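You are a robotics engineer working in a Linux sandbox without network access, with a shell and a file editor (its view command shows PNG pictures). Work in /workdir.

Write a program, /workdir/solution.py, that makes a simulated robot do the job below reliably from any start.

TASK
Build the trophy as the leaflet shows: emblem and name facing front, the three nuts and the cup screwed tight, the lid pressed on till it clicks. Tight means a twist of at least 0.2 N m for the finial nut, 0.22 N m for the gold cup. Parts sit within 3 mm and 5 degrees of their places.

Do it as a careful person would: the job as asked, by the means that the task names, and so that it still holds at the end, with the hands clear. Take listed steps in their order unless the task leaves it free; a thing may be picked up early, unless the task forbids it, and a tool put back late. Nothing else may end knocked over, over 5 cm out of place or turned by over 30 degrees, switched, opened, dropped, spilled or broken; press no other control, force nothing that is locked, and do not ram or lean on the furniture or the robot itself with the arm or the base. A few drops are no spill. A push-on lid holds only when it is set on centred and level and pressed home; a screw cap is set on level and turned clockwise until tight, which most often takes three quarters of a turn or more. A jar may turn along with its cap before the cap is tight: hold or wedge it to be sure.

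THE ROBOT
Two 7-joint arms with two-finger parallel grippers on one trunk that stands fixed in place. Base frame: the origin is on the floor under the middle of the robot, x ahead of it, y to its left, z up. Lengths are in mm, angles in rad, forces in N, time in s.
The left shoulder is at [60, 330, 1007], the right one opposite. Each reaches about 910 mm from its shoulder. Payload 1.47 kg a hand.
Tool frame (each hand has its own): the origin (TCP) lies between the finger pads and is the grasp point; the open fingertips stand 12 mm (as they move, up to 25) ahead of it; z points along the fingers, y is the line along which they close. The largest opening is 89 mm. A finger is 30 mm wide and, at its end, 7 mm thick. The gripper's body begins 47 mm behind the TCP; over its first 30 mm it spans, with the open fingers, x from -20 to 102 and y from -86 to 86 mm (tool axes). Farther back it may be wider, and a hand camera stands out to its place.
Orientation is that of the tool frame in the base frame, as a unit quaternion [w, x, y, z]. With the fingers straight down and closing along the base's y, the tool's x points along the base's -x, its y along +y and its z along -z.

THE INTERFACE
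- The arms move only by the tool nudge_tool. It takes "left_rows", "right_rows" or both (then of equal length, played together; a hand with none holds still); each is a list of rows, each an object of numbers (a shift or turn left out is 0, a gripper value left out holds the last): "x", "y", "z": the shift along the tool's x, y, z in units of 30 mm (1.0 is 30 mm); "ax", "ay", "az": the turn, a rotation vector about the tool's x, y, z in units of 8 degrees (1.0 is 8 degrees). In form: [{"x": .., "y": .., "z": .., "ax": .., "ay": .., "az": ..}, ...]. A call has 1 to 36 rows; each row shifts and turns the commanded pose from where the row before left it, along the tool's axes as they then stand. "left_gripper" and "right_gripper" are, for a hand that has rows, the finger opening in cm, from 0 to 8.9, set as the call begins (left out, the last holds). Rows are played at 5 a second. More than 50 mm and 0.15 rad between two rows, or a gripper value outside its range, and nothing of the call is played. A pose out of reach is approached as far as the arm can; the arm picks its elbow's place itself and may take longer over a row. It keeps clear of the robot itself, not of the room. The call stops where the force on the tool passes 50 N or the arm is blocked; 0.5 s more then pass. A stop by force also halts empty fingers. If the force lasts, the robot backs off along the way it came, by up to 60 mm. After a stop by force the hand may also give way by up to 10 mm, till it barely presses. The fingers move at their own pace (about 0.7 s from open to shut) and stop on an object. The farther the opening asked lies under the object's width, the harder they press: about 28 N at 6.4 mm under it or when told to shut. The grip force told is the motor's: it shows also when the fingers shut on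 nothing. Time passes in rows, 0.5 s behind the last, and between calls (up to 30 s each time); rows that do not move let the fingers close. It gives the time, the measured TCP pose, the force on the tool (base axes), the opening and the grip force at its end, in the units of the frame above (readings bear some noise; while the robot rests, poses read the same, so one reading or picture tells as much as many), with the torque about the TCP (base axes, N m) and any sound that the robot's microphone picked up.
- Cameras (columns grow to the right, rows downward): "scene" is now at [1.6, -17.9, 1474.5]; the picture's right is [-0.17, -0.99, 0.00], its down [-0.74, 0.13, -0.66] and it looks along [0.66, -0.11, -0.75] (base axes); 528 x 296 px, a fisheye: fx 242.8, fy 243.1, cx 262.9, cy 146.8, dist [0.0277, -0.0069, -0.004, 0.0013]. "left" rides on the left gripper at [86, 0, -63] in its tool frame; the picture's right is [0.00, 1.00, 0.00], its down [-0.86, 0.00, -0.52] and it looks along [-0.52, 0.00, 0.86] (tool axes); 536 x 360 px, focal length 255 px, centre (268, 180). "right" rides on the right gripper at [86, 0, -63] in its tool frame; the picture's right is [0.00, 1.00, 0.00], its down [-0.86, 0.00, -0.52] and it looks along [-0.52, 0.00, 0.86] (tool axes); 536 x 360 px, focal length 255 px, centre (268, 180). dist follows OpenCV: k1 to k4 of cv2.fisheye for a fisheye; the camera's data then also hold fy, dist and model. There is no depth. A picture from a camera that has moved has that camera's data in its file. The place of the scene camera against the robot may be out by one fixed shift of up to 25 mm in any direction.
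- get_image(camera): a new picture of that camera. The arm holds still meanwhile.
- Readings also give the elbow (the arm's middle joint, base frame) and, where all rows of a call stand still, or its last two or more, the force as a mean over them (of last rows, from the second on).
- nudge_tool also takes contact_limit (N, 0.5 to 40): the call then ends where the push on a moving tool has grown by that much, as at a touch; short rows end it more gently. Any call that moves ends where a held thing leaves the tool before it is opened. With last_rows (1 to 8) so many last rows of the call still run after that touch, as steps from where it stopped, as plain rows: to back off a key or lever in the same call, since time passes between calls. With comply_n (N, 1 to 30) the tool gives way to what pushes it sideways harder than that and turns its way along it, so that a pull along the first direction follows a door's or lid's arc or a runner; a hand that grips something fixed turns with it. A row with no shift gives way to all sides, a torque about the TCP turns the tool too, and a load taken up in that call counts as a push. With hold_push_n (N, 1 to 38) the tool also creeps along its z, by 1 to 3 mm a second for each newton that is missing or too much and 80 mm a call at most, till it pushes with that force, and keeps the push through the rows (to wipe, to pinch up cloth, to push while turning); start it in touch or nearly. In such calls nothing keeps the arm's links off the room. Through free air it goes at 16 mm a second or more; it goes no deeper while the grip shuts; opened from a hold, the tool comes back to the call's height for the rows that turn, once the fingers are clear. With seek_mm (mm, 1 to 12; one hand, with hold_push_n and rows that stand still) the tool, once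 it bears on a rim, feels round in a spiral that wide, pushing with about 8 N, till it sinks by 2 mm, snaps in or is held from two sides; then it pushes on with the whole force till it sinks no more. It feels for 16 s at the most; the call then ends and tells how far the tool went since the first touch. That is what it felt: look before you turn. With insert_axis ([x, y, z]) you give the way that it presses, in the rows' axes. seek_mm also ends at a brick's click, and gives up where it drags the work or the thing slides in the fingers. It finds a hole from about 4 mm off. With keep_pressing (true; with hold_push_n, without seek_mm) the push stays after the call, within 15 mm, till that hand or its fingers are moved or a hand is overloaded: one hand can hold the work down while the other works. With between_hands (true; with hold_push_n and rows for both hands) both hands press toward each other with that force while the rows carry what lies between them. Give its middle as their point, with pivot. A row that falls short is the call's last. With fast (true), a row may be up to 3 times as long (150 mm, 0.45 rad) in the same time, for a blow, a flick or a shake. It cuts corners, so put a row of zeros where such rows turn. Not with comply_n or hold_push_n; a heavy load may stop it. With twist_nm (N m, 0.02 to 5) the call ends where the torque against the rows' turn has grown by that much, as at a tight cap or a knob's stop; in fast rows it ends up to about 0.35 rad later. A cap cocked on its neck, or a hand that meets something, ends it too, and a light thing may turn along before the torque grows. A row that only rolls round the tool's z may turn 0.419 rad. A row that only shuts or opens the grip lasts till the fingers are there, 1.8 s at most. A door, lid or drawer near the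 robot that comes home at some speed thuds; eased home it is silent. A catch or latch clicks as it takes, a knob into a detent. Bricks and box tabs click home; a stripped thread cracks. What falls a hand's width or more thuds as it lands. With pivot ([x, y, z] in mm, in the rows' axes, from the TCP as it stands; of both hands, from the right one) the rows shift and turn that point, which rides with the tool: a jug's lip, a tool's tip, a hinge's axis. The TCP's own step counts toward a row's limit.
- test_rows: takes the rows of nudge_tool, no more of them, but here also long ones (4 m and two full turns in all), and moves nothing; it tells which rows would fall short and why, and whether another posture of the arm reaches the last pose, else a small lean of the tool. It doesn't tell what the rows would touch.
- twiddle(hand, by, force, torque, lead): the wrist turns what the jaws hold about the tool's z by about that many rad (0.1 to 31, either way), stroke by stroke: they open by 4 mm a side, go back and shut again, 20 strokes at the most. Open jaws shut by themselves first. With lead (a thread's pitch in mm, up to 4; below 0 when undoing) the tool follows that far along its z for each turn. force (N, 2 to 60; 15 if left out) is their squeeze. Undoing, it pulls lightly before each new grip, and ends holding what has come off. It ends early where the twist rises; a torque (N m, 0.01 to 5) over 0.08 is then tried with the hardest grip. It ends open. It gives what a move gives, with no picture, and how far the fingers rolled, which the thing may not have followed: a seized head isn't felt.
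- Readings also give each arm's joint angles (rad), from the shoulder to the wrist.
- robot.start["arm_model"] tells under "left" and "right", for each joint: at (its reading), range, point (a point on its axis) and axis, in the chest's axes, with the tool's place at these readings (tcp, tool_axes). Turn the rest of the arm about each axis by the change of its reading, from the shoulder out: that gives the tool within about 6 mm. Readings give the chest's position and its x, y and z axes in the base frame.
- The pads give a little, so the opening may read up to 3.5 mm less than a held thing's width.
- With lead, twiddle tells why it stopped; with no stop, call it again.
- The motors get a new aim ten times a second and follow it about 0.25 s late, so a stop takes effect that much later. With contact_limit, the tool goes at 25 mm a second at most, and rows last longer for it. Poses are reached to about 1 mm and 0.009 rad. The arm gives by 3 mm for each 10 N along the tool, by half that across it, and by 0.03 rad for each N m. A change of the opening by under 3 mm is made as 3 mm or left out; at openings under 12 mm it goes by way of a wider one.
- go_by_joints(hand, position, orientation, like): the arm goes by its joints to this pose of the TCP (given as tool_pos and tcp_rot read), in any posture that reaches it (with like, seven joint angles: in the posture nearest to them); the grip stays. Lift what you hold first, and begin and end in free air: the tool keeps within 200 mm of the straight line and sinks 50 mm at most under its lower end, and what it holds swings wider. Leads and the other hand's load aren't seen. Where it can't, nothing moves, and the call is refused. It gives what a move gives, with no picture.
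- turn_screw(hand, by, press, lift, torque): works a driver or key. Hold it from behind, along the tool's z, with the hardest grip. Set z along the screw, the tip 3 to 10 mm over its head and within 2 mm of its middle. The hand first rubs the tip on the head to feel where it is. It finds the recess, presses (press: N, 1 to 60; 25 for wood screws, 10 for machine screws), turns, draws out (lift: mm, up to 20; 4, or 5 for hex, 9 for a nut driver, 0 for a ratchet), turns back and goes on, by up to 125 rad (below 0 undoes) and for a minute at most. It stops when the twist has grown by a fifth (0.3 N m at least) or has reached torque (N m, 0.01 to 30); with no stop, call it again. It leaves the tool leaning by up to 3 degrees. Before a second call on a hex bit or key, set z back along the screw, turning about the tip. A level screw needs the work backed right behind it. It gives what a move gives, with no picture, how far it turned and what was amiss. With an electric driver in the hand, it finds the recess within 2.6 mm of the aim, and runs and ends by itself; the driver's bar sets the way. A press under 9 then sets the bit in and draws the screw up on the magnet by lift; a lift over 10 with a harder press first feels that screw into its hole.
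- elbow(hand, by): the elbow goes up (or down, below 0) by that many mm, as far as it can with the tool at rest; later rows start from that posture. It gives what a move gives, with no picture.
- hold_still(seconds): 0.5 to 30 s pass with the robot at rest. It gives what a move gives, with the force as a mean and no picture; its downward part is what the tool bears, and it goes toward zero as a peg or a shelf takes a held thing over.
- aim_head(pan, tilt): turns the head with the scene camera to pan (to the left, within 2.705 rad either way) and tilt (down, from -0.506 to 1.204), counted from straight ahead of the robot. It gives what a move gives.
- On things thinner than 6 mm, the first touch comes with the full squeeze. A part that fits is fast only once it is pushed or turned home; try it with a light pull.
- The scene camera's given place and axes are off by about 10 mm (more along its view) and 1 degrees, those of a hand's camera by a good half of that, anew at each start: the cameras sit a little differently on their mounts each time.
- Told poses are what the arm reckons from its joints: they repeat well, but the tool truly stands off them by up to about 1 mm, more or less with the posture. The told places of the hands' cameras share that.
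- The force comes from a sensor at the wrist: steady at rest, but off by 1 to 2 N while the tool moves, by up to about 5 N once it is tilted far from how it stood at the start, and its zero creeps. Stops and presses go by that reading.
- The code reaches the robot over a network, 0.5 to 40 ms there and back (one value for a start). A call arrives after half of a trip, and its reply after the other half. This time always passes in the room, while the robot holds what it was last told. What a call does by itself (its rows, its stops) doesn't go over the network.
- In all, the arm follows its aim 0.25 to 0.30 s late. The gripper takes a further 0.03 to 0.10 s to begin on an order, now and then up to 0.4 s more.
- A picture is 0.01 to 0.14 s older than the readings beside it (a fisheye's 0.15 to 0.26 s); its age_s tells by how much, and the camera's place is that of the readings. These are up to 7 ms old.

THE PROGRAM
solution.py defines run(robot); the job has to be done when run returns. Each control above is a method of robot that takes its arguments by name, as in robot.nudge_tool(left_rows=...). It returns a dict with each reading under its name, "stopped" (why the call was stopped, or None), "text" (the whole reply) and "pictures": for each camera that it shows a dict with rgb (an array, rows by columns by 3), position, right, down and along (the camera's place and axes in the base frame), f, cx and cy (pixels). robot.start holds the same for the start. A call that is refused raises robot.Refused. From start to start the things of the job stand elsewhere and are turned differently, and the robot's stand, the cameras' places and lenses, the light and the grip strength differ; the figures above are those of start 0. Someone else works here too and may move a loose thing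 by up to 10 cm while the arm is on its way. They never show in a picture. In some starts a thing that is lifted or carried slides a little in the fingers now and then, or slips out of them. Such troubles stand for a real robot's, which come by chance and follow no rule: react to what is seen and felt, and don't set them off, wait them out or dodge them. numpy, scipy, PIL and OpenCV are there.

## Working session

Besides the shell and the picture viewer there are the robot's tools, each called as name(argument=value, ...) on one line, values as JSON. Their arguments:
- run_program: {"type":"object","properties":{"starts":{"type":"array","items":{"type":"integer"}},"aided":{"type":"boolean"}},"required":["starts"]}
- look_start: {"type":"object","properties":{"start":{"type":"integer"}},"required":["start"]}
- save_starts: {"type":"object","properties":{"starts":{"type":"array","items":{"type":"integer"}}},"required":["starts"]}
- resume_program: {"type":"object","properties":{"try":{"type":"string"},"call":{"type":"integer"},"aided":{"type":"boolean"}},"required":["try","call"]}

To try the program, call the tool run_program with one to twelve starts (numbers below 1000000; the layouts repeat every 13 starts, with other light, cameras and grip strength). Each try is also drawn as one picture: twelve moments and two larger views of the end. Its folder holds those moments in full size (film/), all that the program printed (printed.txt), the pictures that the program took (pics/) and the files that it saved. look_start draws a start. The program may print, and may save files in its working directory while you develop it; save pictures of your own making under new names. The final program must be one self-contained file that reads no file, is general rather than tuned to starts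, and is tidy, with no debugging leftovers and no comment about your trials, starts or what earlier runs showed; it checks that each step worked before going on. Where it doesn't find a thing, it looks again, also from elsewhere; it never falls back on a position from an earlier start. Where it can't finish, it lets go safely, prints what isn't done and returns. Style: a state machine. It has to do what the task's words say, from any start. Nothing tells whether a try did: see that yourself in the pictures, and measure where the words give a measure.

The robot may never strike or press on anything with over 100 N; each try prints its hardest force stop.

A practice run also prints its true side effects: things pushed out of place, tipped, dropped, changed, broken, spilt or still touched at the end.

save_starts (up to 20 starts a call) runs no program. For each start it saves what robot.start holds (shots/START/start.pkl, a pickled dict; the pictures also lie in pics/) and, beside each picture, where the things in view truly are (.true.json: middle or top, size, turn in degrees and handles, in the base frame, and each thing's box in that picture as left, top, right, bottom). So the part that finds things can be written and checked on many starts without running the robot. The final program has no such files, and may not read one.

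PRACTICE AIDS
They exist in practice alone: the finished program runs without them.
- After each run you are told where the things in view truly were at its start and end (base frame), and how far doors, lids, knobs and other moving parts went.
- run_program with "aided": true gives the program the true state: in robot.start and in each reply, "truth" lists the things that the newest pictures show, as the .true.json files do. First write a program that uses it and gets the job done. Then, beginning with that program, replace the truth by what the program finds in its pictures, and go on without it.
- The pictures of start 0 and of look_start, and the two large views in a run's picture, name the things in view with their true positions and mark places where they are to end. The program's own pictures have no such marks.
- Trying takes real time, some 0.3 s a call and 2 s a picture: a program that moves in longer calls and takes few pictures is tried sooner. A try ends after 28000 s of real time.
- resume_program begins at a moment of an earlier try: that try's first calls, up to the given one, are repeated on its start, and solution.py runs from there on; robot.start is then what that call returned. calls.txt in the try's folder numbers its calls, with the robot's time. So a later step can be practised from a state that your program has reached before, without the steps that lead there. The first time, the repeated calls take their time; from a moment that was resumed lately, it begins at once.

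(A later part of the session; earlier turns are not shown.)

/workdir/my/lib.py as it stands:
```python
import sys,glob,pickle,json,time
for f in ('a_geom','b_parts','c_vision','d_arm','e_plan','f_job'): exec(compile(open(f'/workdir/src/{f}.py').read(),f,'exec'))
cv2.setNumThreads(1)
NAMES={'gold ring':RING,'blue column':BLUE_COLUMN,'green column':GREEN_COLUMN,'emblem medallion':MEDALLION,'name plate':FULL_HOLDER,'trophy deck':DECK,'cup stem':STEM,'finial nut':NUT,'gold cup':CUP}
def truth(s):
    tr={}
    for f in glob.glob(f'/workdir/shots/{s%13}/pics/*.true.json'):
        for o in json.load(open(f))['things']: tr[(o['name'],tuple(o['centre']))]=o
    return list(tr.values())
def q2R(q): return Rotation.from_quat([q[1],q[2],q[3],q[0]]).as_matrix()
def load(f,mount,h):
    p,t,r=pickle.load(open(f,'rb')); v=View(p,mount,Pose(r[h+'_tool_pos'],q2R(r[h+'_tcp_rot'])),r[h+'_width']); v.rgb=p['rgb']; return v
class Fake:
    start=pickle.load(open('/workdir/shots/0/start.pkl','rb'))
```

```bash
cd /workdir && cat src/a_geom.py src/b_parts.py && sed -n 1,260p src/e_plan.py && cat my/t50.py
```

```text
"""Builds the trophy of the leaflet.

The hands' cameras find the parts by fitting their outlines to the pictures. The base is drawn to where both arms
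reach it, and the parts go on in the leaflet's order; each step is checked by touch and by sight. What slips or is
moved is looked for again and, if it has fallen over, stood up. `Builder`, at the end, is the state machine.
"""
import copy
import functools
import itertools
import math

import cv2
import numpy as np
from scipy import ndimage
from scipy.optimize import least_squares
from scipy.spatial import ConvexHull, cKDTree
from scipy.spatial.transform import Rotation

X, Y, Z = np.eye(3)


# ---------------------------------------------------------------- geometry

def turn(axis, degrees):
    return Rotation.from_rotvec(np.radians(degrees) * np.asarray(axis, float)).as_matrix()


def rotvec(R):
    return Rotation.from_matrix(R).as_rotvec()


def wrap(degrees, period=360):
    return (degrees + period / 2) % period - period / 2


def bearing(v):
    return math.degrees(math.atan2(v[1], v[0]))


def flat(v):
    return math.hypot(v[0], v[1])


class Pose:
    """A rigid frame: origin p (mm) and axes R. Calling it maps local points outward."""

    def __init__(self, p=(0, 0, 0), R=np.eye(3)):
        self.p, self.R = np.array(p, float), np.array(R, float)

    def __call__(self, points):
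        return np.asarray(points, float) @ self.R.T + self.p

    def __matmul__(self, other):
        return Pose(self(other.p), self.R @ other.R)

    @property
    def inverse(self):
        return Pose(-self.p @ self.R, self.R.T)

    @property
    def yaw(self):
        return bearing(self.R[:, 0])

    @property
    def lean(self):
        return math.degrees(math.acos(np.clip(self.R[2, 2], -1, 1)))

    def shifted(self, by):
        return Pose(self.p + by, self.R)

    def twisted(self, shift, spin, about):
        """Moved by a shift and a rotation vector about a point."""
        Q = Rotation.from_rotvec(spin).as_matrix()
        return Pose(about + Q @ (self.p - about) + shift, Q @ self.R)


def upright(p, yaw=0):
    return Pose(p, turn(Z, yaw))


def lathe(*profile, at=(0, 0, 0), sides=40):
    """Points of a solid of revolution, from (radius, height) pairs."""
    a = np.linspace(0, 2 * np.pi, sides, endpoint=False)
    return np.vstack([np.c_[r * np.cos(a), r * np.sin(a), np.full(sides, float(z))] for r, z in profile]) + at


def box(xs, ys, zs):
    return np.array(list(itertools.product(xs, ys, zs)), float)


def skin(points, spacing=4):
    """Points spread over the surface of the points' convex hull."""
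    spread = [points]
    for corners in points[ConvexHull(points).simplices]:
        n = math.ceil(np.linalg.norm(corners - np.roll(corners, 1, 0), axis=1).max() / spacing)
        i, j = np.triu_indices(n + 1)
        spread.append(np.c_[i, j - i, n - j] @ corners / n)
    spread = np.vstack(spread)
    return spread[np.unique(np.round(spread / spacing), axis=0, return_index=True)[1]]


# ---------------------------------------------------------------- the parts

class Shape:
    """A kind of thing: convex solids and flat holes, each with its tint.

    Its origin is the middle of its underside; x points to the rear of the trophy.
    The first `marks` solids make the blob of colour by which it is found.
    `period` is the turn (degrees) after which it looks the same, 0 if it is round.
    `face` is the blue print on its front, if it has one; `reversible` tells that it looks the same upside down.
    """

    def __init__(self, name, solids, holes=(), period=0, marks=None, face=None, reversible=False):
        self.name, self.solids, self.holes, self.period = name, list(solids), list(holes), period
        self.face, self.reversible = face, reversible
        self.marks = [points for _, points in self.solids[:marks]]
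        self.tint = self.solids[0][0]
        self.tints = {tint for tint, _ in self.solids if tint} | ({'blue'} if face is not None else set())
        self.points = np.vstack([points for _, points in self.solids])
        self.height = self.points[:, 2].max()
        self.radius = np.hypot(*self.points[:, :2].T).max()

    def skin(self):
        return np.vstack([skin(points) for _, points in self.solids])


class Thing:
    """A shape at a place."""

    def __init__(self, shape, pose):
        self.shape, self.pose = shape, pose

    @property
    def middle(self):
        return self.pose(Z * self.shape.height / 2)

    @property
    def skin(self):
        return self.pose(self.shape.skin)

    @property
    def solids(self):
        return [self.pose(points) for _, points in self.shape.solids]

    @property
    def bottom(self):
        return self.pose(self.shape.points)[:, 2].min()

    def flipped(self, axis):
        """The thing after half a turn about one of its own axes."""
        return Thing(self.shape, self.pose.twisted(0, np.pi * self.pose.R @ axis, self.middle))


def laid(shape, spot, R):
    """The pose in which a shape with these axes touches the table at a spot."""
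    return Pose(spot - R @ (Z * shape.height / 2) * (1, 1, 0) - (shape.points @ R[2]).min() * Z, R)


def all_ways_round(thing, step):
    """A standing thing in all the turns that can be told apart, so many degrees from one to the next."""
    period = thing.shape.period
    return [Thing(thing.shape, upright(thing.pose.p, yaw - period / 2)) for yaw in range(0, period, step)]


def tube(name, tint, *profile):
    height = profile[-1][1]
    return Shape(name, [(tint, lathe(*profile))], [('dark', lathe((4.7, height))), ('dark', lathe((4.7, 0)))],
                 reversible=len(profile) == 2)


SLAB_TOP, DECK_TOP, ROD_TOP, SLOT_X = 29, 132.5, 141, -74.3
RODS = [turn(Z, a) @ (58 * X) for a in (0, -120, 120)]  # rear, right, left

BASE = Shape('base', [('gold', box((-16.5, 16.5), (-16.5, 16.5), (SLAB_TOP, 36.5))),
                      ('gold', box((SLOT_X - 7.8, SLOT_X + 7.8), (-45.7, 45.7), (SLAB_TOP, 36.5))),
                      ('dark', box((-88, 82), (-80.6, 80.6), (3, SLAB_TOP)))]
             + [(None, lathe((4, SLAB_TOP), (4, ROD_TOP), at=rod, sides=12)) for rod in RODS], period=360, marks=1)
DECK = Shape('deck', [('gold', lathe((17.4, 9.5), (17.4, 24.5))), ('dark', lathe((79.6, 0), (79.6, 9.5), sides=72)),
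                      (None, lathe((4, 24.5), (4, 68), sides=12))],
             [('dark', lathe((5.3, 9.5), at=rod)) for rod in RODS], period=120, marks=1)
RING = tube('ring', 'gold', (17.9, 0), (17.9, 11.7))
BLUE_COLUMN = tube('blue column', 'blue', (13.5, 0), (13.5, 69.8))
GREEN_COLUMN = tube('green column', 'green', (13.5, 0), (13.5, 69.8))
STEM = tube('stem', 'blue', (15.4, 0), (15.4, 5), (11.6, 25.8))
COLLAR = tube('collar', 'green', (15.2, 0), (15.2, 9.7))
NUT = Shape('nut', [('gold', lathe((13.1, 0), (13.1, 12.2), (2, 26)))])
LID = Shape('lid', [('gold', lathe((30.2, 4.8), (30.2, 8), (10, 18))), ('gold', lathe((7.3, 18), (7.3, 32), (4, 37))),
                    ('gold', lathe((26, 0), (26, 4.8)))])
HANDLE = (25, 25), (40, 31), (52, 47), (52, 54), (47, 62.5), (30, 60)
CUP = Shape('cup', [('gold', lathe((14, 15), (26, 32), (29, 44), (30.5, 66))), ('gold', lathe((16, 0), (11, 15)))]
            + [('gold', np.array([(x, s * r, z) for x in (-2.5, 2.5) for r, z in HANDLE])) for s in (1, -1)],
            period=180)
MEDALLION = Shape('medallion', [('gold', lathe((21, -4.5), (21, 4.5))[:, [2, 0, 1]] + 35.7 * Z),
                                ('gold', box((-11, 11), (-11, 11), (0, 15)))],
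                  period=180, face=lathe((16, -4.5))[:, [2, 0, 1]] + 35.7 * Z)
PLATE = Shape('name plate', [('inked', box((-2, 2), (-40, 40), (0, 34)))], period=180,
              face=box([-2], (-35, 35), (10, 29)), reversible=True)
HOLDER = Shape('plate holder', [('gold', box((-19, 19), (-51, 51), (0, 6))),
                                ('gold', box((-7, 7), (-45, 45), (6, 15)))], period=180)
FULL_HOLDER = Shape('name plate in its holder', HOLDER.solids + [('gold', PLATE.points + 6 * Z)], period=180)

KIT = {BASE: 1, HOLDER: 1, PLATE: 1, MEDALLION: 1, RING: 6, GREEN_COLUMN: 1, BLUE_COLUMN: 2, DECK: 1, NUT: 3,
       STEM: 1, COLLAR: 1, CUP: 1, LID: 1}
LANDMARKS = RING, GREEN_COLUMN, BLUE_COLUMN, NUT, STEM, COLLAR, LID
LAID_OUT = BASE, FULL_HOLDER, MEDALLION, DECK, CUP, *LANDMARKS  # as the things stand at first


# ---------------------------------------------------------------- the leaflet

class Grip:
    """A way to hold a part: its width there, the fingertips' height on it, and how the hand may stand to it.

    `bearings` are the hand's azimuths against the part's own axes, None if any will do.
    `square` tells that the fingers turn the part square to themselves; `play` is how far they open to let go.
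    """

    def __init__(self, width, low, tilts, bearings=None, square=False, play=10):
        self.width, self.low, self.tilts = width, low, tilts
        self.bearings, self.square, self.play = bearings, square, play
        self.opening, self.margin = min(width + 18, 89), 3  # on the way there; the least room round the hand

    def tool(self, part, azimuth, tilt):
        back, R = np.clip(tilt / 3.5, -8, 8), pointing(azimuth, tilt)
        height = self.low + (16 - abs(back)) * abs(math.sin(math.radians(tilt)))
        return Pose(part.p + height * Z - R @ (-back, 0, fingertip(self.width)), R)

    def tilted(self, tilts):
        return Grip(self.width, self.low, tilts, self.bearings, self.square, self.play)


class Clasp(Grip):
    """A way to hold a part however it lies: about a point of its axis, closing across that axis or along it.

    `lean` is how far from upright the part may be let go, and still come to stand.
    """

    def __init__(self, width, height, lean=0, bearings=range(0, 360, 15), lengthwise=False):
        super().__init__(width, height, range(-180, 180, 10), (0, 180) if lengthwise else bearings, square=True)
        self.centre, self.lean, self.axes = height * Z, lean, turn(X, 90 * lengthwise)
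        self.opening = min(width + (28 if width > 50 else 16), 89)
        aside, depth = np.array(list(itertools.product((0, 6, -6, 10, -10, 13, -13, 15, -15), (10, 7, 5, 3, 1.2)))).T
        self.offsets = np.c_[aside, 0 * aside, fingertip(width) - depth]  # where that point may lie between the pads
        self.firmness = np.minimum(16 - abs(aside), 7) + np.minimum(depth, 7)

    def narrowed(self):
        """The same hold for tight places."""
        clasp = copy.copy(self)
        clasp.opening, clasp.margin, clasp.tilts = self.width + 8, 1, range(-180, 180, 5)
        return clasp


class Pinch(Clasp):
    """A way to hold a thing askew, by whatever stands out most on two opposite sides as it lies.

    `stagger` is how far these two places lie off the line along which the fingers close.
    """

    def __init__(self, thing, azimuth):
        axes = thing.pose.R.T @ turn(Z, azimuth)
        points = thing.shape.skin @ axes
        a, b = (points[abs(points[:, 1] - end) < 0.7].mean(0) for end in (points[:, 1].min(), points[:, 1].max()))
        super().__init__(b[1] - a[1], 0, bearings=(0, 180))
        self.centre, self.axes, self.stagger = axes @ (a + b) / 2, axes, flat((b - a)[::2]) / 2
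        aside, _, back = self.offsets.T
        on_pads = np.minimum(15 - abs(aside), fingertip(self.width) - back) > self.stagger
        self.offsets, self.firmness = self.offsets[on_pads], self.firmness[on_pads]


MILD, ANY = (0, 8, 16, 24, 32), (0, 8, 16, 24, 32, 40, 44, 48, -12, -24)
GRIPS = {PLATE: Grip(4.2, 16, [0], (-90, 90), square=True),
         MEDALLION: Grip(9, 48, [0], (-90, 90), square=True, play=6),
         RING: Grip(35, 1.5, MILD),
         GREEN_COLUMN: Grip(26, 44, MILD),
         BLUE_COLUMN: Grip(26, 44, MILD),
         DECK: Grip(33.5, 12.5, MILD),
         NUT: Grip(25.7, 3, [0]),
         STEM: Grip(30.8, 1.5, MILD),
         COLLAR: Grip(29, 1.5, MILD),
         CUP: Grip(60.8, 45, [0], [*range(60, 121, 15), *range(-120, -59, 15)], play=17),
         LID: Grip(14.6, 18.5, MILD)}
SHIFTING_GRIPS = {shape: grip.tilted(ANY) for shape, grip in GRIPS.items() if shape is not PLATE}
SHIFTING_GRIPS[MEDALLION] = Grip(42, 26, ANY, (0, 180), square=True)
SHIFTING_GRIPS[CUP] = Grip(60.8, 50, ANY, [*range(45, 136, 9), *range(-135, -44, 9)])
COLUMN_CLASPS = Clasp(26, 56), Clasp(26, 42), Clasp(26, 25), Clasp(69.8, 35, lengthwise=True)
CLASPS = {PLATE: [Clasp(4.2, 26, 0, (-90, 90)), *(Clasp(80, height, 0, (0, 180)) for height in (20, 32))],
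          MEDALLION: [Clasp(9, 50, 0, (-90, 90)), Clasp(42, 35.7, 10, (0, 180)), Clasp(22, 9, 10, (0, 90, 180, 270))],
          RING: [Clasp(35, 6, 50), Clasp(11.7, 6, lengthwise=True)],
          GREEN_COLUMN: COLUMN_CLASPS,
          BLUE_COLUMN: COLUMN_CLASPS,
          DECK: [Clasp(33.5, 22.5, 10)],
          NUT: [Clasp(25.7, 7, 40)],
          STEM: [Clasp(30.8, 3, 30)],
          COLLAR: [Clasp(29, 5, 50), Clasp(9.7, 5, lengthwise=True)],
          CUP: [Clasp(60.8, 56, 10), Clasp(60.8, 64.5, 10)],
          LID: [Clasp(60.4, 6.5, 50), Clasp(14.6, 26, 20)]}


class Step:
    """One part to fit. `seat` is its place on the base; `entry` is how far above that it meets its rod, slot or thread.

    `drop` is how far above the seat the hand has to stop; `yaws` are the turns at which the part may be set on.
    """

    def __init__(self, where, shape, seat, entry, drop=0, yaws=range(-165, 166, 15), finish='slide'):
        self.name, self.shape, self.seat = f'{where} {shape.name}'.strip(), shape, np.array(seat, float)
        self.entry, self.drop, self.yaws, self.finish = entry, drop, yaws, finish


def on_rods(tier, shapes, height, **details):
    return [Step(f'{tier} {where}'.strip(), shape, rod + height * Z, ROD_TOP - height, **details)
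            for where, shape, rod in zip(('rear', 'right', 'left'), shapes, RODS)]


STEPS = [Step('', PLATE, (SLOT_X, 0, SLAB_TOP), 7.5, yaws=[0], finish='slot'),
         Step('', MEDALLION, (0, 0, SLAB_TOP), 7.5, drop=1.5, yaws=[0], finish='slot'),
         *on_rods('lower', [RING] * 3, SLAB_TOP, drop=48),
         *on_rods('', [GREEN_COLUMN, BLUE_COLUMN, BLUE_COLUMN], 41),
         *on_rods('upper', [RING] * 3, 111),
         Step('', DECK, 123 * Z, 18, yaws=(0, 120, -120)),
         *on_rods('', [NUT] * 3, DECK_TOP, drop=8.5, yaws=[160], finish='screw'),
         Step('', STEM, 147.5 * Z, 43.5),
         Step('', COLLAR, 173.3 * Z, 17.7),
         Step('', CUP, 183 * Z, 8, drop=8, yaws=[34], finish='screw'),
         Step('', LID, 244.2 * Z, 4.8, finish='press')]


# ---------------------------------------------------------------- planning

WORK = np.array([635, -56, 0])  # where the base is within an upright hand's reach, and still wholly on the table
FRONT, RIGHT, LEFT = 546, -630, 590  # the table's edges
PICK_HOVER, SEAT_HOVER = 55, 14


class Bench:
    """What is known of the table: the base with the parts fitted to it, the loose things, the leaflet behind."""

    def __init__(self):
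        self.table, self.base, self.fitted, self.loose = 740, None, [], []
        self.seated = False  # the next step's part has been left at its seat
        self.drags = 0  # how often the base has been drawn toward the work place
        self.deck_shift = np.zeros(3)  # the deck has some play on the rods
        self.passing = []  # things that are about where they are taken to be, and have yet to be looked at
        self.last_held = {}  # for each kind, its pose when it last left the fingers
        self.failures = []  # the stances of plans that went wrong
        self.dead_ends = []  # the spots that were searched in vain
        self.ys = np.arange(-60, 520, 12)
        self.back = np.full(len(self.ys), 765.0)  # up to this x, the table is known to be free of the leaflet

    @property
    def step(self):
        return STEPS[len(self.fitted)]

    @property
    def complete(self):
        return len(self.fitted) == len(STEPS)

    def seat(self, step, yaw=0):
        on_deck = step.seat[2] > 120 and flat(step.seat) < 1
        return (self.base.pose @ upright(step.seat, yaw)).shifted(self.deck_shift * on_deck)

    @property
    def trophy(self):
        return [self.base] + [Thing(step.shape, self.seat(step)) for step in self.fitted] if self.base else []

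    @property
    def on_seat(self):
        return [Thing(self.step.shape, self.seat(self.step, self.step.yaws[0]))] if self.seated else []

    @property
    def known(self):
        return self.trophy + self.on_seat + self.loose

    def solids(self, things=None):
        return [points for thing in (self.known if things is None else things) for points in thing.solids]

    def obstacles(self, without=None):
        leaflet = [np.c_[self.back + 0.55 * h, self.ys, np.full(len(self.ys), self.table + h)]
                   for h in range(0, 300, 12)]
        handles = [way for part in self.trophy + self.on_seat if part.shape is CUP for way in all_ways_round(part, 20)]
        things = self.known + self.passing + handles
        return np.vstack(leaflet + [thing.skin for thing in things if thing is not without])

    def surroundings(self, thing):
        """The obstacles that rise above the level on which a thing rests."""
        points = self.obstacles(thing)
        return points[points[:, 2] > thing.bottom + 0.2]

    def depth(self, y):
        """The x up to which the table is known to be free of the leaflet."""
        return np.interp(y, self.ys, self.back, left=2000)

    def missing(self):
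        """The kinds of which not every one is accounted for."""
        shapes = [thing.shape for thing in self.trophy + self.loose]
        return [kind for kind, count in KIT.items() if shapes.count(kind) < count]

    def lacking(self):
        return [kind for kind in self.missing() if kind is not HOLDER]

    def add(self, thing):
        """Takes over a thing that has been found; says whether one of its kind was missing."""
        x, y, _ = thing.middle
        if thing.shape is FULL_HOLDER:
            return self.add(Thing(HOLDER, thing.pose)) and self.add(Thing(PLATE, thing.pose.shifted(6 * Z)))
        if thing.shape not in self.missing() or not (FRONT - 15 < x < 1000 and RIGHT < y < LEFT + 90):
            return False
        if self.in_holder(thing):
            thing.pose.p[2] = self.table + 6
        for level in self.table + SLAB_TOP, self.table + DECK_TOP:
            if abs(thing.bottom - level) < 3:
                thing.pose = thing.pose.shifted((level - thing.bottom) * Z)
        if thing.shape is PLATE and thing.pose.lean > 45 and PLATE in self.last_held:  # it topples over its long edge
            thing = max(thing, thing.flipped(X), key=lambda plate: plate.pose.R[:, 1] @ self.last_held[PLATE].R[:, 1])
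        if thing.shape is BASE:
            self.base = thing
        else:
            self.loose.append(thing)
            self.back = np.maximum(self.back, x + 25 - 0.35 * abs(self.ys - y))
        return True

    def in_holder(self, thing):
        return thing.shape is PLATE and thing.pose.lean < 1 and any(
            flat(thing.pose.p - holder.pose.p) < 6 for holder in self.spares(HOLDER))

    def confirm(self, views, thing, covers=()):
        """Says whether the views show a loose thing at its place, and sets that place right if so."""
        if not self.in_holder(thing):
            return shows(views, thing, covers)
        whole = Thing(FULL_HOLDER, thing.pose.shifted(-6 * Z))
        there = shows(views, whole, covers)
        thing.pose = whole.pose.shifted(6 * Z)
        return there

    def forget(self, thing):
        self.loose = [other for other in self.loose if other is not thing]

    def doubt(self, thing):
        """Has a loose thing looked for anew."""
        if thing in self.loose:
            self.forget(thing)
            self.passing = [thing]

    def review(self, views):
        """Drops the things that the views no longer show, and adds the missing ones that can only stand upright."""
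        known = self.known

        def stays(thing):
            others = [other for other in known if other is not thing and other.shape not in (BASE, DECK, HOLDER)]
            return self.confirm(views, thing, self.solids(others))

        self.loose = list(filter(stays, self.loose))
        if self.base and not self.fitted and not self.seated and not stays(self.base):
            self.base = None
        kinds = [kind for kind in self.missing() if kind in (BASE, HOLDER)] if known else LAID_OUT
        if HOLDER in kinds and PLATE in self.missing():
            kinds.append(FULL_HOLDER)
        for thing in survey(views, kinds, self.table, coloured_solids(self.trophy + self.loose)):
            self.add(thing)

    def resting_places(self):
        """Points just above the table, and all over the trophy."""
        table = box(np.arange(FRONT - 5, 960, 5), np.arange(RIGHT, LEFT + 90, 5), self.table + np.array([3, 12, 21]))
        span = np.arange(-100, 101, 5)
        return np.vstack([table, self.base.pose(box(span, span, np.arange(33, 160, 9)))])

import sys,pickle,types
src=''.join(open(f'/workdir/src/{n}.py').read() for n in 'a_geom b_parts c_vision d_arm e_plan f_job'.split()); exec(src)
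start=pickle.load(open('/workdir/shots/0/start.pkl','rb'))
arm=Arm(types.SimpleNamespace(start=start),'right')
bench=Bench(); bench.base=Thing(BASE,upright((635,-54,740),0)); bench.fitted=STEPS[:17]; bench.seated=True
collar=bench.seat(STEPS[16]).p+5*Z
pts=bench.obstacles(); pts=pts[np.linalg.norm(pts-collar,axis=1)>25]
for tilt in 40,45,50,55,60,-30,-40:
    out=[]
    for az in range(-165,166,15):
        R=pointing(az,tilt); s=np.sign(tilt); way=s*turn(Z,az)@X
        tool=Pose(collar-14*way-R@(15*s,0,fingertip(0)),R)
        sl=min(arm.slack(tool),arm.slack(tool.shifted(-50*way)),arm.slack(tool.shifted(-50*way+100*Z)))
        if sl>0: out.append('%d:%.0f/%.0f'%(az,sl,arm.room(tool,0,pts)))
    print(tilt,' '.join(out))
```

```bash
cd /workdir && ls | head -40; ls tries 2>/dev/null | tail -30; cat my/lg.py; cat my/fake.py | head -80
```

```text
my
pics
runs
shots
solution.py
src
start0
import re,sys
L=open(f'runs/{sys.argv[1]}/log.txt').read().split('\n'); a,b=int(sys.argv[2]),int(sys.argv[3]); out=''
for l in L:
    m=re.match(r'(\d+) (\w+) . (.*) > \[(.*?)\] F \[(.*?)\] Mz (\S+) w (\S+) t (\S+) ?(.*)',l)
    if not m or not a<=int(m[1])<=b: continue
    if m[3]=='rows=1': out+=' %d'%round(float(m[6])*100)
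    elif 0: pass
    elif m[2]=='tw': out+='\n   %s TW %s t%s %s'%(m[1],m[3][16:26],m[8],m[9][8:70])
    elif 'twist' in m[3]: out+='\n%s STROKE %s F[%s] Mz %s w %s %s |'%(m[1],m[3][:7],m[5],m[6],m[7],m[9][:17])
    elif 'gripp' in m[3] and 'rows=1 ' in m[3]: out+=' g'
    else: out+=' .'
print(out)
"""kinematic stand-in: runs the real state machine without physics or pictures"""
import lib; from lib import *; from t8 import stock
class R:
    class Refused(Exception): pass
    def __init__(s):
        s.start=Fake.start; s.P={h:Pose(s.start[h+'_tool_pos'],q2R(s.start[h+'_tcp_rot'])) for h in('left','right')}; s.w={'left':89,'right':89}; s.n=0; s.rows=0; s.turned=0; s.fz=0; s.mz=0
    def reply(s,stopped=None,text=''):
        s.n+=1; d={'stopped':stopped,'text':text}
        for h,P in s.P.items():
            x,y,z,w=Rotation.from_matrix(P.R).as_quat(); d.update({h+'_tool_pos':P.p,h+'_tcp_rot':[w,x,y,z],h+'_width':s.w[h],h+'_force':[0,0,s.fz],h+'_moment':[0,0,s.mz],h+'_joint angles':[0,0,0,1,0,1,0]})
        return d
    def go_by_joints(s,hand,position,orientation,like): s.P[hand]=Pose(position,q2R(orientation)); return s.reply()
    def twiddle(s,**k): return s.reply('rose to the torque asked for')
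    def nudge_tool(s,**k):
        h='left' if 'left_rows' in k else 'right'; b=s.b; st=s.state; assert 1<=len(k[h+'_rows'])<=36; s.fz=0; text=''
        if h+'_gripper' in k:
            g=k[h+'_gripper']*10; assert 0<=g<=89
            s.w[h]=max(g,14) if st=='drag' else max(g,b.plan.grip.width) if b.plan and st in('fetch','wind','tighten') and g<s.w[h] else g
        for r in k[h+'_rows']:
            d=np.array([r['x'],r['y'],r['z']])*30; a=np.radians(8)*np.array([r['ax'],r['ay'],r['az']]); s.rows+=1
            assert np.linalg.norm(d)<=50 and (np.linalg.norm(a)<=0.15 or (np.linalg.norm(a[:2])<1e-3 and abs(a[2])<=0.419)),(st,d,a)
            new=s.P[h]@Pose(d,Rotation.from_rotvec(a).as_matrix()); arm=b.arm
            if arm.slack(new)<-4 and arm.slack(new)!=-1 or abs(azimuth_of(new)-arm.radial(new.p))>155: s.warn.add((st,b.bench.step.name if len(b.bench.fitted)<19 else '',round(arm.slack(new)/5)*5))
            if 'contact_limit' in k and arm.load:
                floor=b.plan.place.p[2]+(b.plan.step.entry if st=='start_thread' else 1.7 if st=='press' else 0); under=floor-(new@arm.load.pose).p[2]
                if under>0: s.P[h]=new.shifted(under*Z); s.turned=0; return s.reply("on the row's line")
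            s.P[h]=new
            if 'twist_nm' in k:
                s.turned+=np.degrees(a[2])
                if s.turned>1500: return s.reply('twist')
        if st=='start_thread' and d[2]<-5: s.fz=-5
        s.mz=s.mz+0.05 if st=='tighten' and a[2]>0.01 else 0
        return s.reply(text='snap' if st=='press' else '')
class V:
    def __init__(s,m): s.mount=m
    def hidden(s,*a): return None
def one(n):
    r=R(); r.warn=set(); b=r.b=Builder(r); out=[]; t0=time.process_time()
    lib.shows=lambda *a,**k:True; lib.strays=lambda *a:False; lib.fit=lambda v,t,*a,**k:[(1,100)]*len(t); Arm.look=lambda s:V(s.mount); lib.print=lambda *a:None
    def cal(v,t): b.arm.mount.known=True; return t
    lib.calibrate=cal; lib.lean_in_slot=lambda *a:0; Builder.withstands_pull=lambda s:True; lib.survey=lambda *a:stock(n); lib.coverage=lambda *a:1; lib.clues=lambda *a:[]; lib.examine=lambda v,spot,*a:Thing(b.bench.passing[0].shape,upright(b.bench.passing[0].pose.p,b.bench.passing[0].pose.yaw))
    state=b.ready
    try:
        while state:
            r.state=state.__name__
            if r.state=='fetch' and not b.plan.step: out.append('*%s t%d'%(b.plan.thing.shape.name,tilt_of(b.plan.tool.R)))
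            state=state()
    except Exception as e:
        import traceback; out.append('FAIL at %s [%d] %r'%(r.state,len(b.bench.fitted),e)+('' if isinstance(e,Trouble) else traceback.format_exc()[-500:]))
    return '%d calls %d rows %d cpu %.0f %s %s'%(n,r.n,r.rows,time.process_time()-t0,'; '.join(out),sorted(r.warn) or '')
if __name__=='__main__':
    from multiprocessing import Pool
    for x in Pool(2).imap(one,[int(a) for a in sys.argv[1:]] or [0,1,2,3,4,5,6,8,9,11]): print(x,flush=True)
```

```bash
cd /workdir && sed -n 128,330p src/e_plan.py; python3 my/t50.py; ls runs | tail -30
```

```text
class Bench:
    """What is known of the table: the base with the parts fitted to it, the loose things, the leaflet behind."""

    def __init__(self):
        self.table, self.base, self.fitted, self.loose = 740, None, [], []
        self.seated = False  # the next step's part has been left at its seat
        self.drags = 0  # how often the base has been drawn toward the work place
        self.deck_shift = np.zeros(3)  # the deck has some play on the rods
        self.passing = []  # things that are about where they are taken to be, and have yet to be looked at
        self.last_held = {}  # for each kind, its pose when it last left the fingers
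        self.failures = []  # the stances of plans that went wrong
        self.dead_ends = []  # the spots that were searched in vain
        self.ys = np.arange(-60, 520, 12)
        self.back = np.full(len(self.ys), 765.0)  # up to this x, the table is known to be free of the leaflet

    @property
    def step(self):
        return STEPS[len(self.fitted)]

    @property
    def complete(self):
        return len(self.fitted) == len(STEPS)

    def seat(self, step, yaw=0):
        on_deck = step.seat[2] > 120 and flat(step.seat) < 1
        return (self.base.pose @ upright(step.seat, yaw)).shifted(self.deck_shift * on_deck)

    @property
    def trophy(self):
        return [self.base] + [Thing(step.shape, self.seat(step)) for step in self.fitted] if self.base else []

    @property
    def on_seat(self):
        return [Thing(self.step.shape, self.seat(self.step, self.step.yaws[0]))] if self.seated else []

    @property
    def known(self):
        return self.trophy + self.on_seat + self.loose

    def solids(self, things=None):
        return [points for thing in (self.known if things is None else things) for points in thing.solids]

    def obstacles(self, without=None):
        leaflet = [np.c_[self.back + 0.55 * h, self.ys, np.full(len(self.ys), self.table + h)]
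                   for h in range(0, 300, 12)]
        handles = [way for part in self.trophy + self.on_seat if part.shape is CUP for way in all_ways_round(part, 20)]
        things = self.known + self.passing + handles
        return np.vstack(leaflet + [thing.skin for thing in things if thing is not without])

    def surroundings(self, thing):
        """The obstacles that rise above the level on which a thing rests."""
        points = self.obstacles(thing)
        return points[points[:, 2] > thing.bottom + 0.2]

    def depth(self, y):
        """The x up to which the table is known to be free of the leaflet."""
        return np.interp(y, self.ys, self.back, left=2000)

    def missing(self):
        """The kinds of which not every one is accounted for."""
        shapes = [thing.shape for thing in self.trophy + self.loose]
        return [kind for kind, count in KIT.items() if shapes.count(kind) < count]

    def lacking(self):
        return [kind for kind in self.missing() if kind is not HOLDER]

    def add(self, thing):
        """Takes over a thing that has been found; says whether one of its kind was missing."""
        x, y, _ = thing.middle
        if thing.shape is FULL_HOLDER:
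            return self.add(Thing(HOLDER, thing.pose)) and self.add(Thing(PLATE, thing.pose.shifted(6 * Z)))
        if thing.shape not in self.missing() or not (FRONT - 15 < x < 1000 and RIGHT < y < LEFT + 90):
            return False
        if self.in_holder(thing):
            thing.pose.p[2] = self.table + 6
        for level in self.table + SLAB_TOP, self.table + DECK_TOP:
            if abs(thing.bottom - level) < 3:
                thing.pose = thing.pose.shifted((level - thing.bottom) * Z)
        if thing.shape is PLATE and thing.pose.lean > 45 and PLATE in self.last_held:  # it topples over its long edge
            thing = max(thing, thing.flipped(X), key=lambda plate: plate.pose.R[:, 1] @ self.last_held[PLATE].R[:, 1])
        if thing.shape is BASE:
            self.base = thing
        else:
            self.loose.append(thing)
            self.back = np.maximum(self.back, x + 25 - 0.35 * abs(self.ys - y))
        return True

    def in_holder(self, thing):
        return thing.shape is PLATE and thing.pose.lean < 1 and any(
            flat(thing.pose.p - holder.pose.p) < 6 for holder in self.spares(HOLDER))

    def confirm(self, views, thing, covers=()):
        """Says whether the views show a loose thing at its place, and sets that place right if so."""
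        if not self.in_holder(thing):
            return shows(views, thing, covers)
        whole = Thing(FULL_HOLDER, thing.pose.shifted(-6 * Z))
        there = shows(views, whole, covers)
        thing.pose = whole.pose.shifted(6 * Z)
        return there

    def forget(self, thing):
        self.loose = [other for other in self.loose if other is not thing]

    def doubt(self, thing):
        """Has a loose thing looked for anew."""
        if thing in self.loose:
            self.forget(thing)
            self.passing = [thing]

    def review(self, views):
        """Drops the things that the views no longer show, and adds the missing ones that can only stand upright."""
        known = self.known

        def stays(thing):
            others = [other for other in known if other is not thing and other.shape not in (BASE, DECK, HOLDER)]
            return self.confirm(views, thing, self.solids(others))

        self.loose = list(filter(stays, self.loose))
        if self.base and not self.fitted and not self.seated and not stays(self.base):
            self.base = None
        kinds = [kind for kind in self.missing() if kind in (BASE, HOLDER)] if known else LAID_OUT
        if HOLDER in kinds and PLATE in self.missing():
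            kinds.append(FULL_HOLDER)
        for thing in survey(views, kinds, self.table, coloured_solids(self.trophy + self.loose)):
            self.add(thing)

    def resting_places(self):
        """Points just above the table, and all over the trophy."""
        table = box(np.arange(FRONT - 5, 960, 5), np.arange(RIGHT, LEFT + 90, 5), self.table + np.array([3, 12, 21]))
        span = np.arange(-100, 101, 5)
        return np.vstack([table, self.base.pose(box(span, span, np.arange(33, 160, 9)))])

    def spares(self, shape):
        return [thing for thing in self.loose if thing.shape is shape]

    def fallen(self):
        return [thing for thing in self.loose if thing.pose.lean > 1 or thing.pose.p[2] > self.table + 8]

    def neighbours(self, thing):
        """The loose things that stand close to this one, the nearest first."""
        tree = cKDTree(thing.skin[:, :2])
        gaps = {other: tree.query(other.skin[:, :2])[0].min() for other in self.loose if other is not thing}
        return sorted((other for other in gaps if gaps[other] < 40), key=gaps.get)

    def zone(self, centre, radius):
        """A round patch of the table, short of the leaflet."""
        points = lathe((radius, self.table), at=centre * (1, 1, 0))
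        points[:, 0] = np.minimum(points[:, 0], self.depth(points[:, 1]))
        return points

    @property
    def base_placed(self):
        """Whether the base stands near enough to the work place; the last few millimetres are hard to take out."""
        off = max(flat((self.base.pose.p - WORK) * (1, 0.5, 0)), abs(self.base.pose.yaw))
        return bool(self.fitted) or off < min(2 + self.drags, 6)

    def sweep(self):
        """The corners of the base where it stands and at the work place."""
        corners = box((-88, 82), (-81, 81), [0])
        return np.vstack([self.base.pose(corners), corners + WORK + self.table * Z])

    def sweep_gap(self, points):
        sides = ConvexHull(self.sweep()[:, :2]).equations
        return (points[..., :2] @ sides[:, :2].T + sides[:, 2]).max(-1)

    def in_the_way(self):
        """The loose things that the base would push, or that would be hard to take from beside the trophy."""
        return [thing for thing in self.loose if self.sweep_gap(thing.skin).min() < (-2 if thing.shape is DECK else 10)
                or flat(thing.pose.p - WORK) < 138]

    def free_spots(self, thing, arm):
        """Places for a thing that leave room round it and that the arm reaches with an upright hand, the best first."""
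        radius = thing.shape.radius
        spots = box(np.arange(FRONT, 780, 15), np.arange(RIGHT, 500, 15), [self.table])
        gaps = cKDTree(self.obstacles(thing)[:, :2]).query(spots[:, :2])[0]
        gaps = np.min([gaps, spots[:, 0] - FRONT, spots[:, 1] - RIGHT], 0) - radius
        merits = np.minimum(gaps, 45) - 0.05 * np.linalg.norm(spots - thing.pose.p, axis=1)
        apart = (np.linalg.norm((spots - WORK)[:, :2], axis=1) > 150 + radius) & (self.sweep_gap(spots) > 35 + radius)
        for i in np.argsort(-merits):
            if apart[i] and gaps[i] > 15 and arm.slack(Pose(spots[i] + 150 * Z, pointing(0))) > 15:
                yield spots[i]

    def route(self, arm, goal, opening):
        """The lowest clear way to a pose, as the poses of its rise and those of the rest."""
        points = self.obstacles()
        tree = cKDTree(points) if arm.load else None
        hanging = arm.load.skin if arm.load else box((-16, 16), (-50, 50), [25])

        def gap(poses, width):
            gaps = [arm.room(pose, width, points) for pose in poses]
            gaps += [tree.query(pose(hanging), distance_upper_bound=25)[0].min() for pose in poses if tree]
            return min(gaps, default=25)

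        best, tried = (4, None), None
        for height in range(40 if arm.load else 85, 400, 15):
            lifts = [max(self.table + height - end(hanging)[:, 2].min(), 0) for end in (arm.aim, goal)]
            if lifts == tried:
                continue
            tried, first, last = lifts, arm.aim.shifted(lifts[0] * Z), goal.shifted(lifts[1] * Z)
            rise, over, fall = ([arm.within_reach(pose) for pose in arm.line(b, step, a)] if needed else []
                                for a, b, step, needed in ((arm.aim, first, 22, lifts[0]), (first, last, 30, True),
                                                           (last, goal, 22, lifts[1])))
40 -60:7/-1 -45:72/-1 -30:60/-1 -15:26/-1 60:12/-1 75:46/-1 90:81/-1 105:34/-1
45 -60:7/0 -45:77/0 -30:46/1 -15:7/0 75:30/0 90:69/1 105:36/0
50 -60:7/3 -45:73/3 -30:32/3 75:15/3 90:57/3 105:38/3
55 -60:7/6 -45:62/6 -30:19/6 75:0/6 90:45/6 105:39/6
60 -60:7/8 -45:52/7 -30:7/9 90:34/9 105:41/9
-30 -120:52/-4 -105:79/-5 -90:85/-5 -75:31/-5 120:8/-5 135:62/-5 150:91/-5 165:64/-5
-40 -120:12/2 -105:46/2 -90:81/2 -75:34/2 120:7/2 135:72/2 150:60/2 165:26/2
046_start137
046_start138
046_start139
046_start140
047_start135
047_start136
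047_start140
048_start135
049_start136
050_start135
051_start135
052_start141
052_start142
052_start143
052_start144
052_start145
052_start146
052_start147
052_start148
052_start149
052_start150
052_start151
052_start152
053_start135
054_start135
055_start135
056_start135
057_start135
058_start135
059_start135
```

```bash
cd /workdir && sed -n 330,350p src/e_plan.py; grep -n "def fingertip" -A4 src/*.py; ls runs/046_start135 | grep '^s0[45]' | tail -12; grep -n -E "^(52[5-9]|53[0-4]) " runs/046_start135/log.txt | cut -c1-200; for r in 054 055 056 057; do echo == $r; head -c 1500 runs/${r}_start135/printed.txt; done
```

```text
                                                           (last, goal, 22, lifts[1])))
            least = min(gap(over, max(opening, arm.opening)), gap(rise, arm.opening) + 9, gap(fall, opening) + 9)
            if least > best[0]:
                best = least, (rise, over + fall)
            if least > 12:
                break
        if best[1] is None:
            raise Trouble(f'there is no clear way for the {arm.name} hand')
        return best[1]


class Plan:
    """How an arm takes a thing, and where it takes it: to a step's seat, or to a spot on the table in some attitude."""

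    def __init__(self, arm, thing, grip, tool, attitude=np.eye(3)):
        self.arm, self.thing, self.grip, self.attitude = arm, thing, grip, attitude
        self.step = self.place = None
        any_way_round = not thing.shape.period and not isinstance(grip, Clasp)
        self.facing = upright((0, 0, 0), (azimuth_of(tool) - thing.pose.yaw) * any_way_round)
        self.hold = tool.inverse @ self.part
        self.stance = thing.shape, arm, round(tilt_of(tool.R) / 8), round(azimuth_of(tool) / 30)
src/c_vision.py:5:def fingertip(opening):
src/c_vision.py-6-    """How far the fingertips stand ahead of the TCP: they swing on a parallel linkage."""
src/c_vision.py-7-    return math.sqrt(55 ** 2 - (opening / 2 - 9) ** 2) - 30
src/c_vision.py-8-
src/c_vision.py-9-
--
src/c_vision.py:82:    def fingertips(self):
src/c_vision.py-83-        """The two fingers' ends as a thing, to be held against the picture."""
src/c_vision.py-84-        half = self.opening / 2
src/c_vision.py-85-        solids = [(tint, box((-x, x), (s * (half + y0), s * (half + y1)), zs)) for s in (1, -1)
src/c_vision.py-86-                  for tint, x, y0, y1, zs in (('dark', 14, 0, 2, (1.1, 30)), ('dark', 16.1, 2, 7, (1.8, 30)),
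== 054
       [2.  2.6 1.2] [-0.06  0.13  0.04] 60.8
       [4.  4.4 0.2] [-0.31  0.39  0.04] 60.8
       [1.9 3.2 0.2] [ 0.13 -0.14  0.06] 60.8
       [4.8 5.3 0.1] [-0.23  0.26  0.04] 60.8
       [1.5 3.3 0.8] [ 0.15 -0.1   0.05] 60.8
       [4.  5.1 0.4] [-0.36  0.45  0.05] 60.8
       [2.9 4.9 0.3] [ 0.1  -0.27  0.06] 60.8
       [3.6 4.7 0.7] [-0.3   0.5   0.05] 60.8
       [2.9 4.7 0.1] [ 0.08 -0.26  0.07] 60.8
       [1.2 2.1 0.4] [-0.04  0.11  0.32] 60.8
       [0.8 0.8 0.2] [-0.05  0.08  0.72] 60.8
    first stop az 140.3 [634.6 -53.2 986.6] [('deck', 897.0, -101.0, 0), ('stem', 900.0, -87.0, 0), ('llar', 918.0, -61.0, 0), (' cup', 956.0, 18.0, 0)]
       [2.3 3.  0. ] [-0.1   0.1   0.33] 60.8
       [2.  3.7 0.1] [-0.11  0.1  -0.39] 60.8
       [2.8 4.  0.7] [-0.41  0.52 -0.04] 60.8
       [1.  2.9 1.7] [-0.1   0.17 -0.04] 60.8
       [2.6 4.3 0.2] [-0.1   0.3  -0.04] 60.8
    back az 144.8 [634.7 -53.1 986.6] [('deck', 897.0, -101.0, 0), ('stem', 900.0, -87.0, 0), ('llar', 918.0, -61.0, 0), (' cup', 956.0, 22.0, 0)]
       [1.1 3.2 1.2] [-0.05  0.14  0.05] 60.8
       [4.3 5.4 0.1] [-0.14  0.14  0.06] 60.8
       [1.7 3.8 2. ] [-0.34  0.43  0.03] 60.8
       [1.2 2.3 0.3] [ 0.26 -0.32  0.07] 60.8
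       [4.2 5.4 0.1] [-0.21  0.22  0.05] 60.8
       [2.4 3.3 0.3] [-0.27  0.45  0.05] 60.8
       [1.9 3.1 0.2] [-0.05 -0.04  0.07] 60.8
       [2.3 2.9 0. ] [-0.07  0.05  0.09] 60.8
       [2.1 2.5 0.1] [ 0.06 -0.18  0.1 ] 60.8
       [2.1 1.8 0.1] [ 0.06 -0.12  0.11] 60.8
    == 055
calls 40
nut [0.8 2.6 0.8] [-0.2   0.03  0.05] -20.0
 back [-16, -13, -7, -9, -7, -7, -14, -10, -4, 5, -5, 0, 1, 1, -2, 2] 6.0
 forth [4, 4, 5, 5, 5, 3, 9, 0, 13, 13] -14.0
 forth [19, 22, 26, 26, 30, 28, 28, 34, 32, 31] -28.0
 forth [30, 10, 25, 28, 11, 26, 24, 13, 13, 17] -32.0
nut [0.7 2.7 0.9] [-0.23  0.08  0.03] -119.0
 back [-25, -20, -1, 0, 0, -5, -4, 1, 0, -1, 0, 1, 0, -1, 0, 0] -80.0
 forth [5, 3, 3, 3, 5, 1, 3, 3, 2, 6] -100.0
 forth [5, 9, 7, 14, 14, 10, 14, 13, 9, 7] -110.0
 forth [19, 22, 21, 28, 29, 31, 29, 28, 33, 30] -121.0
nut [0.9 3.  0.5] [0.1  0.   0.06] -107.0
 back [-22, -16, -8, -9, -3, -3, -2, -1, 0, 0, 0, -1, -1, -1, -2, -1] -68.0
 forth [3, 4, 3, 5, 5, 4, 4, 4, 5, 5] -87.0
 forth [6, 7, 8, 5, 14, 15, 21, 24, 23, 27] -106.0
 forth [32, 36, 29, 35, 31, 30, 28, 28, 9, 26] -112.0
== 056
cup 0 40 [-101.0, -5.0] [634.  -52.9 986.3]
cup 1 172 [-105.0, -8.0] [633.7 -51.7 986.7]
cup 2 9 [-105.0, -8.0] [634.5 -53.4 985.6]
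cup 3 12 [-105.0, -8.0] [634.4 -53.4 985.1]
cup 4 117 [-106.0, -9.0] [633.7 -52.  986.6]
cup 5 9 [-106.0, -8.0] [634.1 -53.3 985.3]
cup 6 9 [-106.0, -8.0] [634.  -53.1 985.1]
cup 7 12 [-106.0, -9.0] [633.4 -52.5 986.7]
nut [(-27.0, -30.0), (-25.0, -29.0), (-19.0, -29.0), (109.0, -27.0), (-11.0, -38.0), (-11.0, -30.0), (116.0, -30.0)]
nut [(-118.0, -172.0), (-171.0, -171.0), (-171.0, -171.0), (-170.0, -170.0), (-170.0, -170.0), (-169.0, -169.0), (-168.0, -170.0)]
nut [(-36.0, -147.0), (-147.0, -147.0), (-147.0, -147.0), (-77.0, -114.0), (-108.0, -113.0), (61.0, -109.0), (-70.0, -113.0)]
== 057
[('eck', -101), ('lar', -61), ('cup', 28)] -27.76692667989289
plain [('eck', -101), ('lar', -61), ('cup', -154)] [2.3 1.8 0. ]
   stop [('eck', -101), ('lar', -61), ('cup', 78)] [-0.9  0.5  1.3] [ 0.13  0.25 -0.03] [17, 79]
up [('eck', -101), ('lar', -61), ('cup', -152)] [ 1.9  1.9 -3.3]
   stop [('eck', -101), ('lar', -61), ('cup', 79)] [1.1 1.  0.1] [ 0.39  0.11 -0.03] [7, 41, 94]
down [('eck', -101), ('lar', -61), ('cup', -152)] [4.4 3.4 3.9]
   stop [('eck', -101), ('lar', -61), ('cup', 78)] [1.6 2.1 1.6] [-0.12  0.18  0.05] [10, 80]
plain [('eck', -101), ('lar', -61), ('cup', -150)] [1.7 2.8 3.3]
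   stop [('eck', -101), ('lar', -61), ('cup', 78)] [1.  3.1 0.9] [-0.09  0.1  -0.1 ] [28, 109]
+x [('eck', -101), ('lar', -61), ('cup', -151)] [-5.5 -0.3  2.2]
   stop [('eck', -101), ('lar', -61), ('cup', 78)] [0.6 1.8 0.5] [-0.07  0.1  -0.19] [41, 110]
-x [('eck', -101), ('lar', -61), ('cup', -152)] [7.7 4.8 1. ]
   stop [('eck', -101), ('lar', -61), ('cup', 78)] [3.3 1.4 0.4] [-0.08  0.15 -0.17] [23, 78]
+y [('eck', -101), ('lar', -61), ('cup', -151)] [-1.7 -1.   3.7]
   stop [('eck', -101), ('lar', -61), ('cup', 78)] [1.9 0.  0.4] [ 0.13 -0.06 -0.03] [10, 85]
-y [('eck', -101), ('lar', -61), ('cup', -151)] [2.5 6.  0.6]
   stop [('eck', -101), ('lar', -61), ('cup', 78)] [1.8 2.6 0.3] [-0.07  0.11 -0.12] [52]
plain [('eck', -101), ('lar', -61), ('cup', -151)] [2.1 3.2 2.7]
   stop [('eck', -101), ('lar', -61), ('cup', 78)] [1.4 3.1 1.5] [-0.03  0.12  0.02] [24, 88]grep: runs/046_start135/log.txt: No such file or directory
```

```bash
cd /workdir && for r in 058 059; do echo == $r; head -c 3000 runs/${r}_start135/printed.txt; done; tail -c 1200 runs/057_start135/printed.txt; tail -5 runs/046_start135/calls.txt | cut -c1-200; sed -n 528,536p runs/046_start135/calls.txt | cut -c1-200
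```

```text
== 058
8 4 [('eck', -102), ('lar', -62), ('cup', 80)] -> [('eck', -102), ('lar', -62), ('cup', 78)] 0.9 
19 4 [('eck', -102), ('lar', -62), ('cup', 116)] -> [('eck', -102), ('lar', -62), ('cup', 113)] 0.06 [4, -3]
43 4 [('eck', -102), ('lar', -62), ('cup', 117)] -> [('eck', -102), ('lar', -62), ('cup', 115)] 0.37 
16 7 [('eck', -102), ('lar', -62), ('cup', 116)] -> [('eck', -102), ('lar', -62), ('cup', 110)] 0.03 [-4, 2]
40 7 [('eck', -102), ('lar', -62), ('cup', 116)] -> [('eck', -102), ('lar', -62), ('cup', 110)] 0.02 [-2, 6]
12 11 [('eck', -102), ('lar', -62), ('cup', 117)] -> [('eck', -102), ('lar', -62), ('cup', 106)] 0.04 [6, 3]
36 11 [('eck', -102), ('lar', -62), ('cup', 118)] -> [('eck', -102), ('lar', -62), ('cup', 107)] 0.01 [6, -1]
30 17 [('eck', -102), ('lar', -62), ('cup', 116)] -> [('eck', -102), ('lar', -62), ('cup', 100)] 0.06 [-1, -2]
47 23 [('eck', -102), ('lar', -62), ('cup', 118)] -> [('eck', -102), ('lar', -62), ('cup', 95)] 0.01 [3, 3]
47 23 [('eck', -102), ('lar', -62), ('cup', 117)] -> [('eck', -102), ('lar', -62), ('cup', 95)] -0.03 [1, 4]
== 059
cup 0 13 [('eck', -105), ('lar', -65), ('cup', 74)] 11 [634.5 -50.  988. ]
cup 1 40 [('eck', -143), ('lar', -103), ('cup', 71)] 7 [634.3 -48.1 987.9]
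cup 2 131 [('eck', 109), ('lar', 150), ('cup', -159)] -40 [632.1 -47.7 987.9]
cup 3 13 [('eck', 110), ('lar', 151), ('cup', -154)] -20 [636.1 -50.  988.1]
cup 4 13 [('eck', 111), ('lar', 151), ('cup', -153)] -19 [633.2 -48.7 988.5]
cup 5 40 [('eck', 104), ('lar', 145), ('cup', -161)] -28 [632.7 -53.8 988.5]
cup 6 52 [('eck', 84), ('lar', 125), ('cup', 174)] -54 [633.3 -50.5 987.9]
cup 7 91 [('eck', 62), ('lar', 103), ('cup', 159)] 114 [626.5 -50.3 989.7]
cup 8 25 [('eck', 58), ('lar', 100), ('cup', -136)] -6 [632.1 -39.9 988.9]
cup 9 17 [('eck', 56), ('lar', 97), ('cup', 152)] 106 [633.1 -48.  989.5]
cup 10 16 [('eck', 57), ('cup', 150)] 119 [637.4 -63.9 988.9]
cup 11 22 [('eck', 61), ('lar', 102), ('cup', 154)] 123 [634.7 -62.  988.3]
  stop [('eck', -101), ('lar', -61), ('cup', 79)] [1.1 1.  0.1] [ 0.39  0.11 -0.03] [7, 41, 94]
down [('eck', -101), ('lar', -61), ('cup', -152)] [4.4 3.4 3.9]
   stop [('eck', -101), ('lar', -61), ('cup', 78)] [1.6 2.1 1.6] [-0.12  0.18  0.05] [10, 80]
plain [('eck', -101), ('lar', -61), ('cup', -150)] [1.7 2.8 3.3]
   stop [('eck', -101), ('lar', -61), ('cup', 78)] [1.  3.1 0.9] [-0.09  0.1  -0.1 ] [28, 109]
+x [('eck', -101), ('lar', -61), ('cup', -151)] [-5.5 -0.3  2.2]
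   stop [('eck', -101), ('lar', -61), ('cup', 78)] [0.6 1.8 0.5] [-0.07  0.1  -0.19] [41, 110]
-x [('eck', -101), ('lar', -61), ('cup', -152)] [7.7 4.8 1. ]
   stop [('eck', -101), ('lar', -61), ('cup', 78)] [3.3 1.4 0.4] [-0.08  0.15 -0.17] [23, 78]
+y [('eck', -101), ('lar', -61), ('cup', -151)] [-1.7 -1.   3.7]
   stop [('eck', -101), ('lar', -61), ('cup', 78)] [1.9 0.  0.4] [ 0.13 -0.06 -0.03] [10, 85]
-y [('eck', -101), ('lar', -61), ('cup', -151)] [2.5 6.  0.6]
   stop [('eck', -101), ('lar', -61), ('cup', 78)] [1.8 2.6 0.3] [-0.07  0.11 -0.12] [52]
plain [('eck', -101), ('lar', -61), ('cup', -151)] [2.1 3.2 2.7]
   stop [('eck', -101), ('lar', -61), ('cup', 78)] [1.4 3.1 1.5] [-0.03  0.12  0.02] [24, 88]
572 1096.7 s get_image
573 1099.8 s nudge_tool
574 1101.0 s nudge_tool
575 1101.0 s get_image
576 1106.0 s nudge_tool
528 1039.7 s nudge_tool
529 1041.7 s nudge_tool
530 1045.2 s nudge_tool
531 1046.6 s nudge_tool
532 1048.1 s nudge_tool
533 1049.1 s nudge_tool
534 1050.0 s nudge_tool
535 1050.8 s nudge_tool
536 1051.5 s nudge_tool
```

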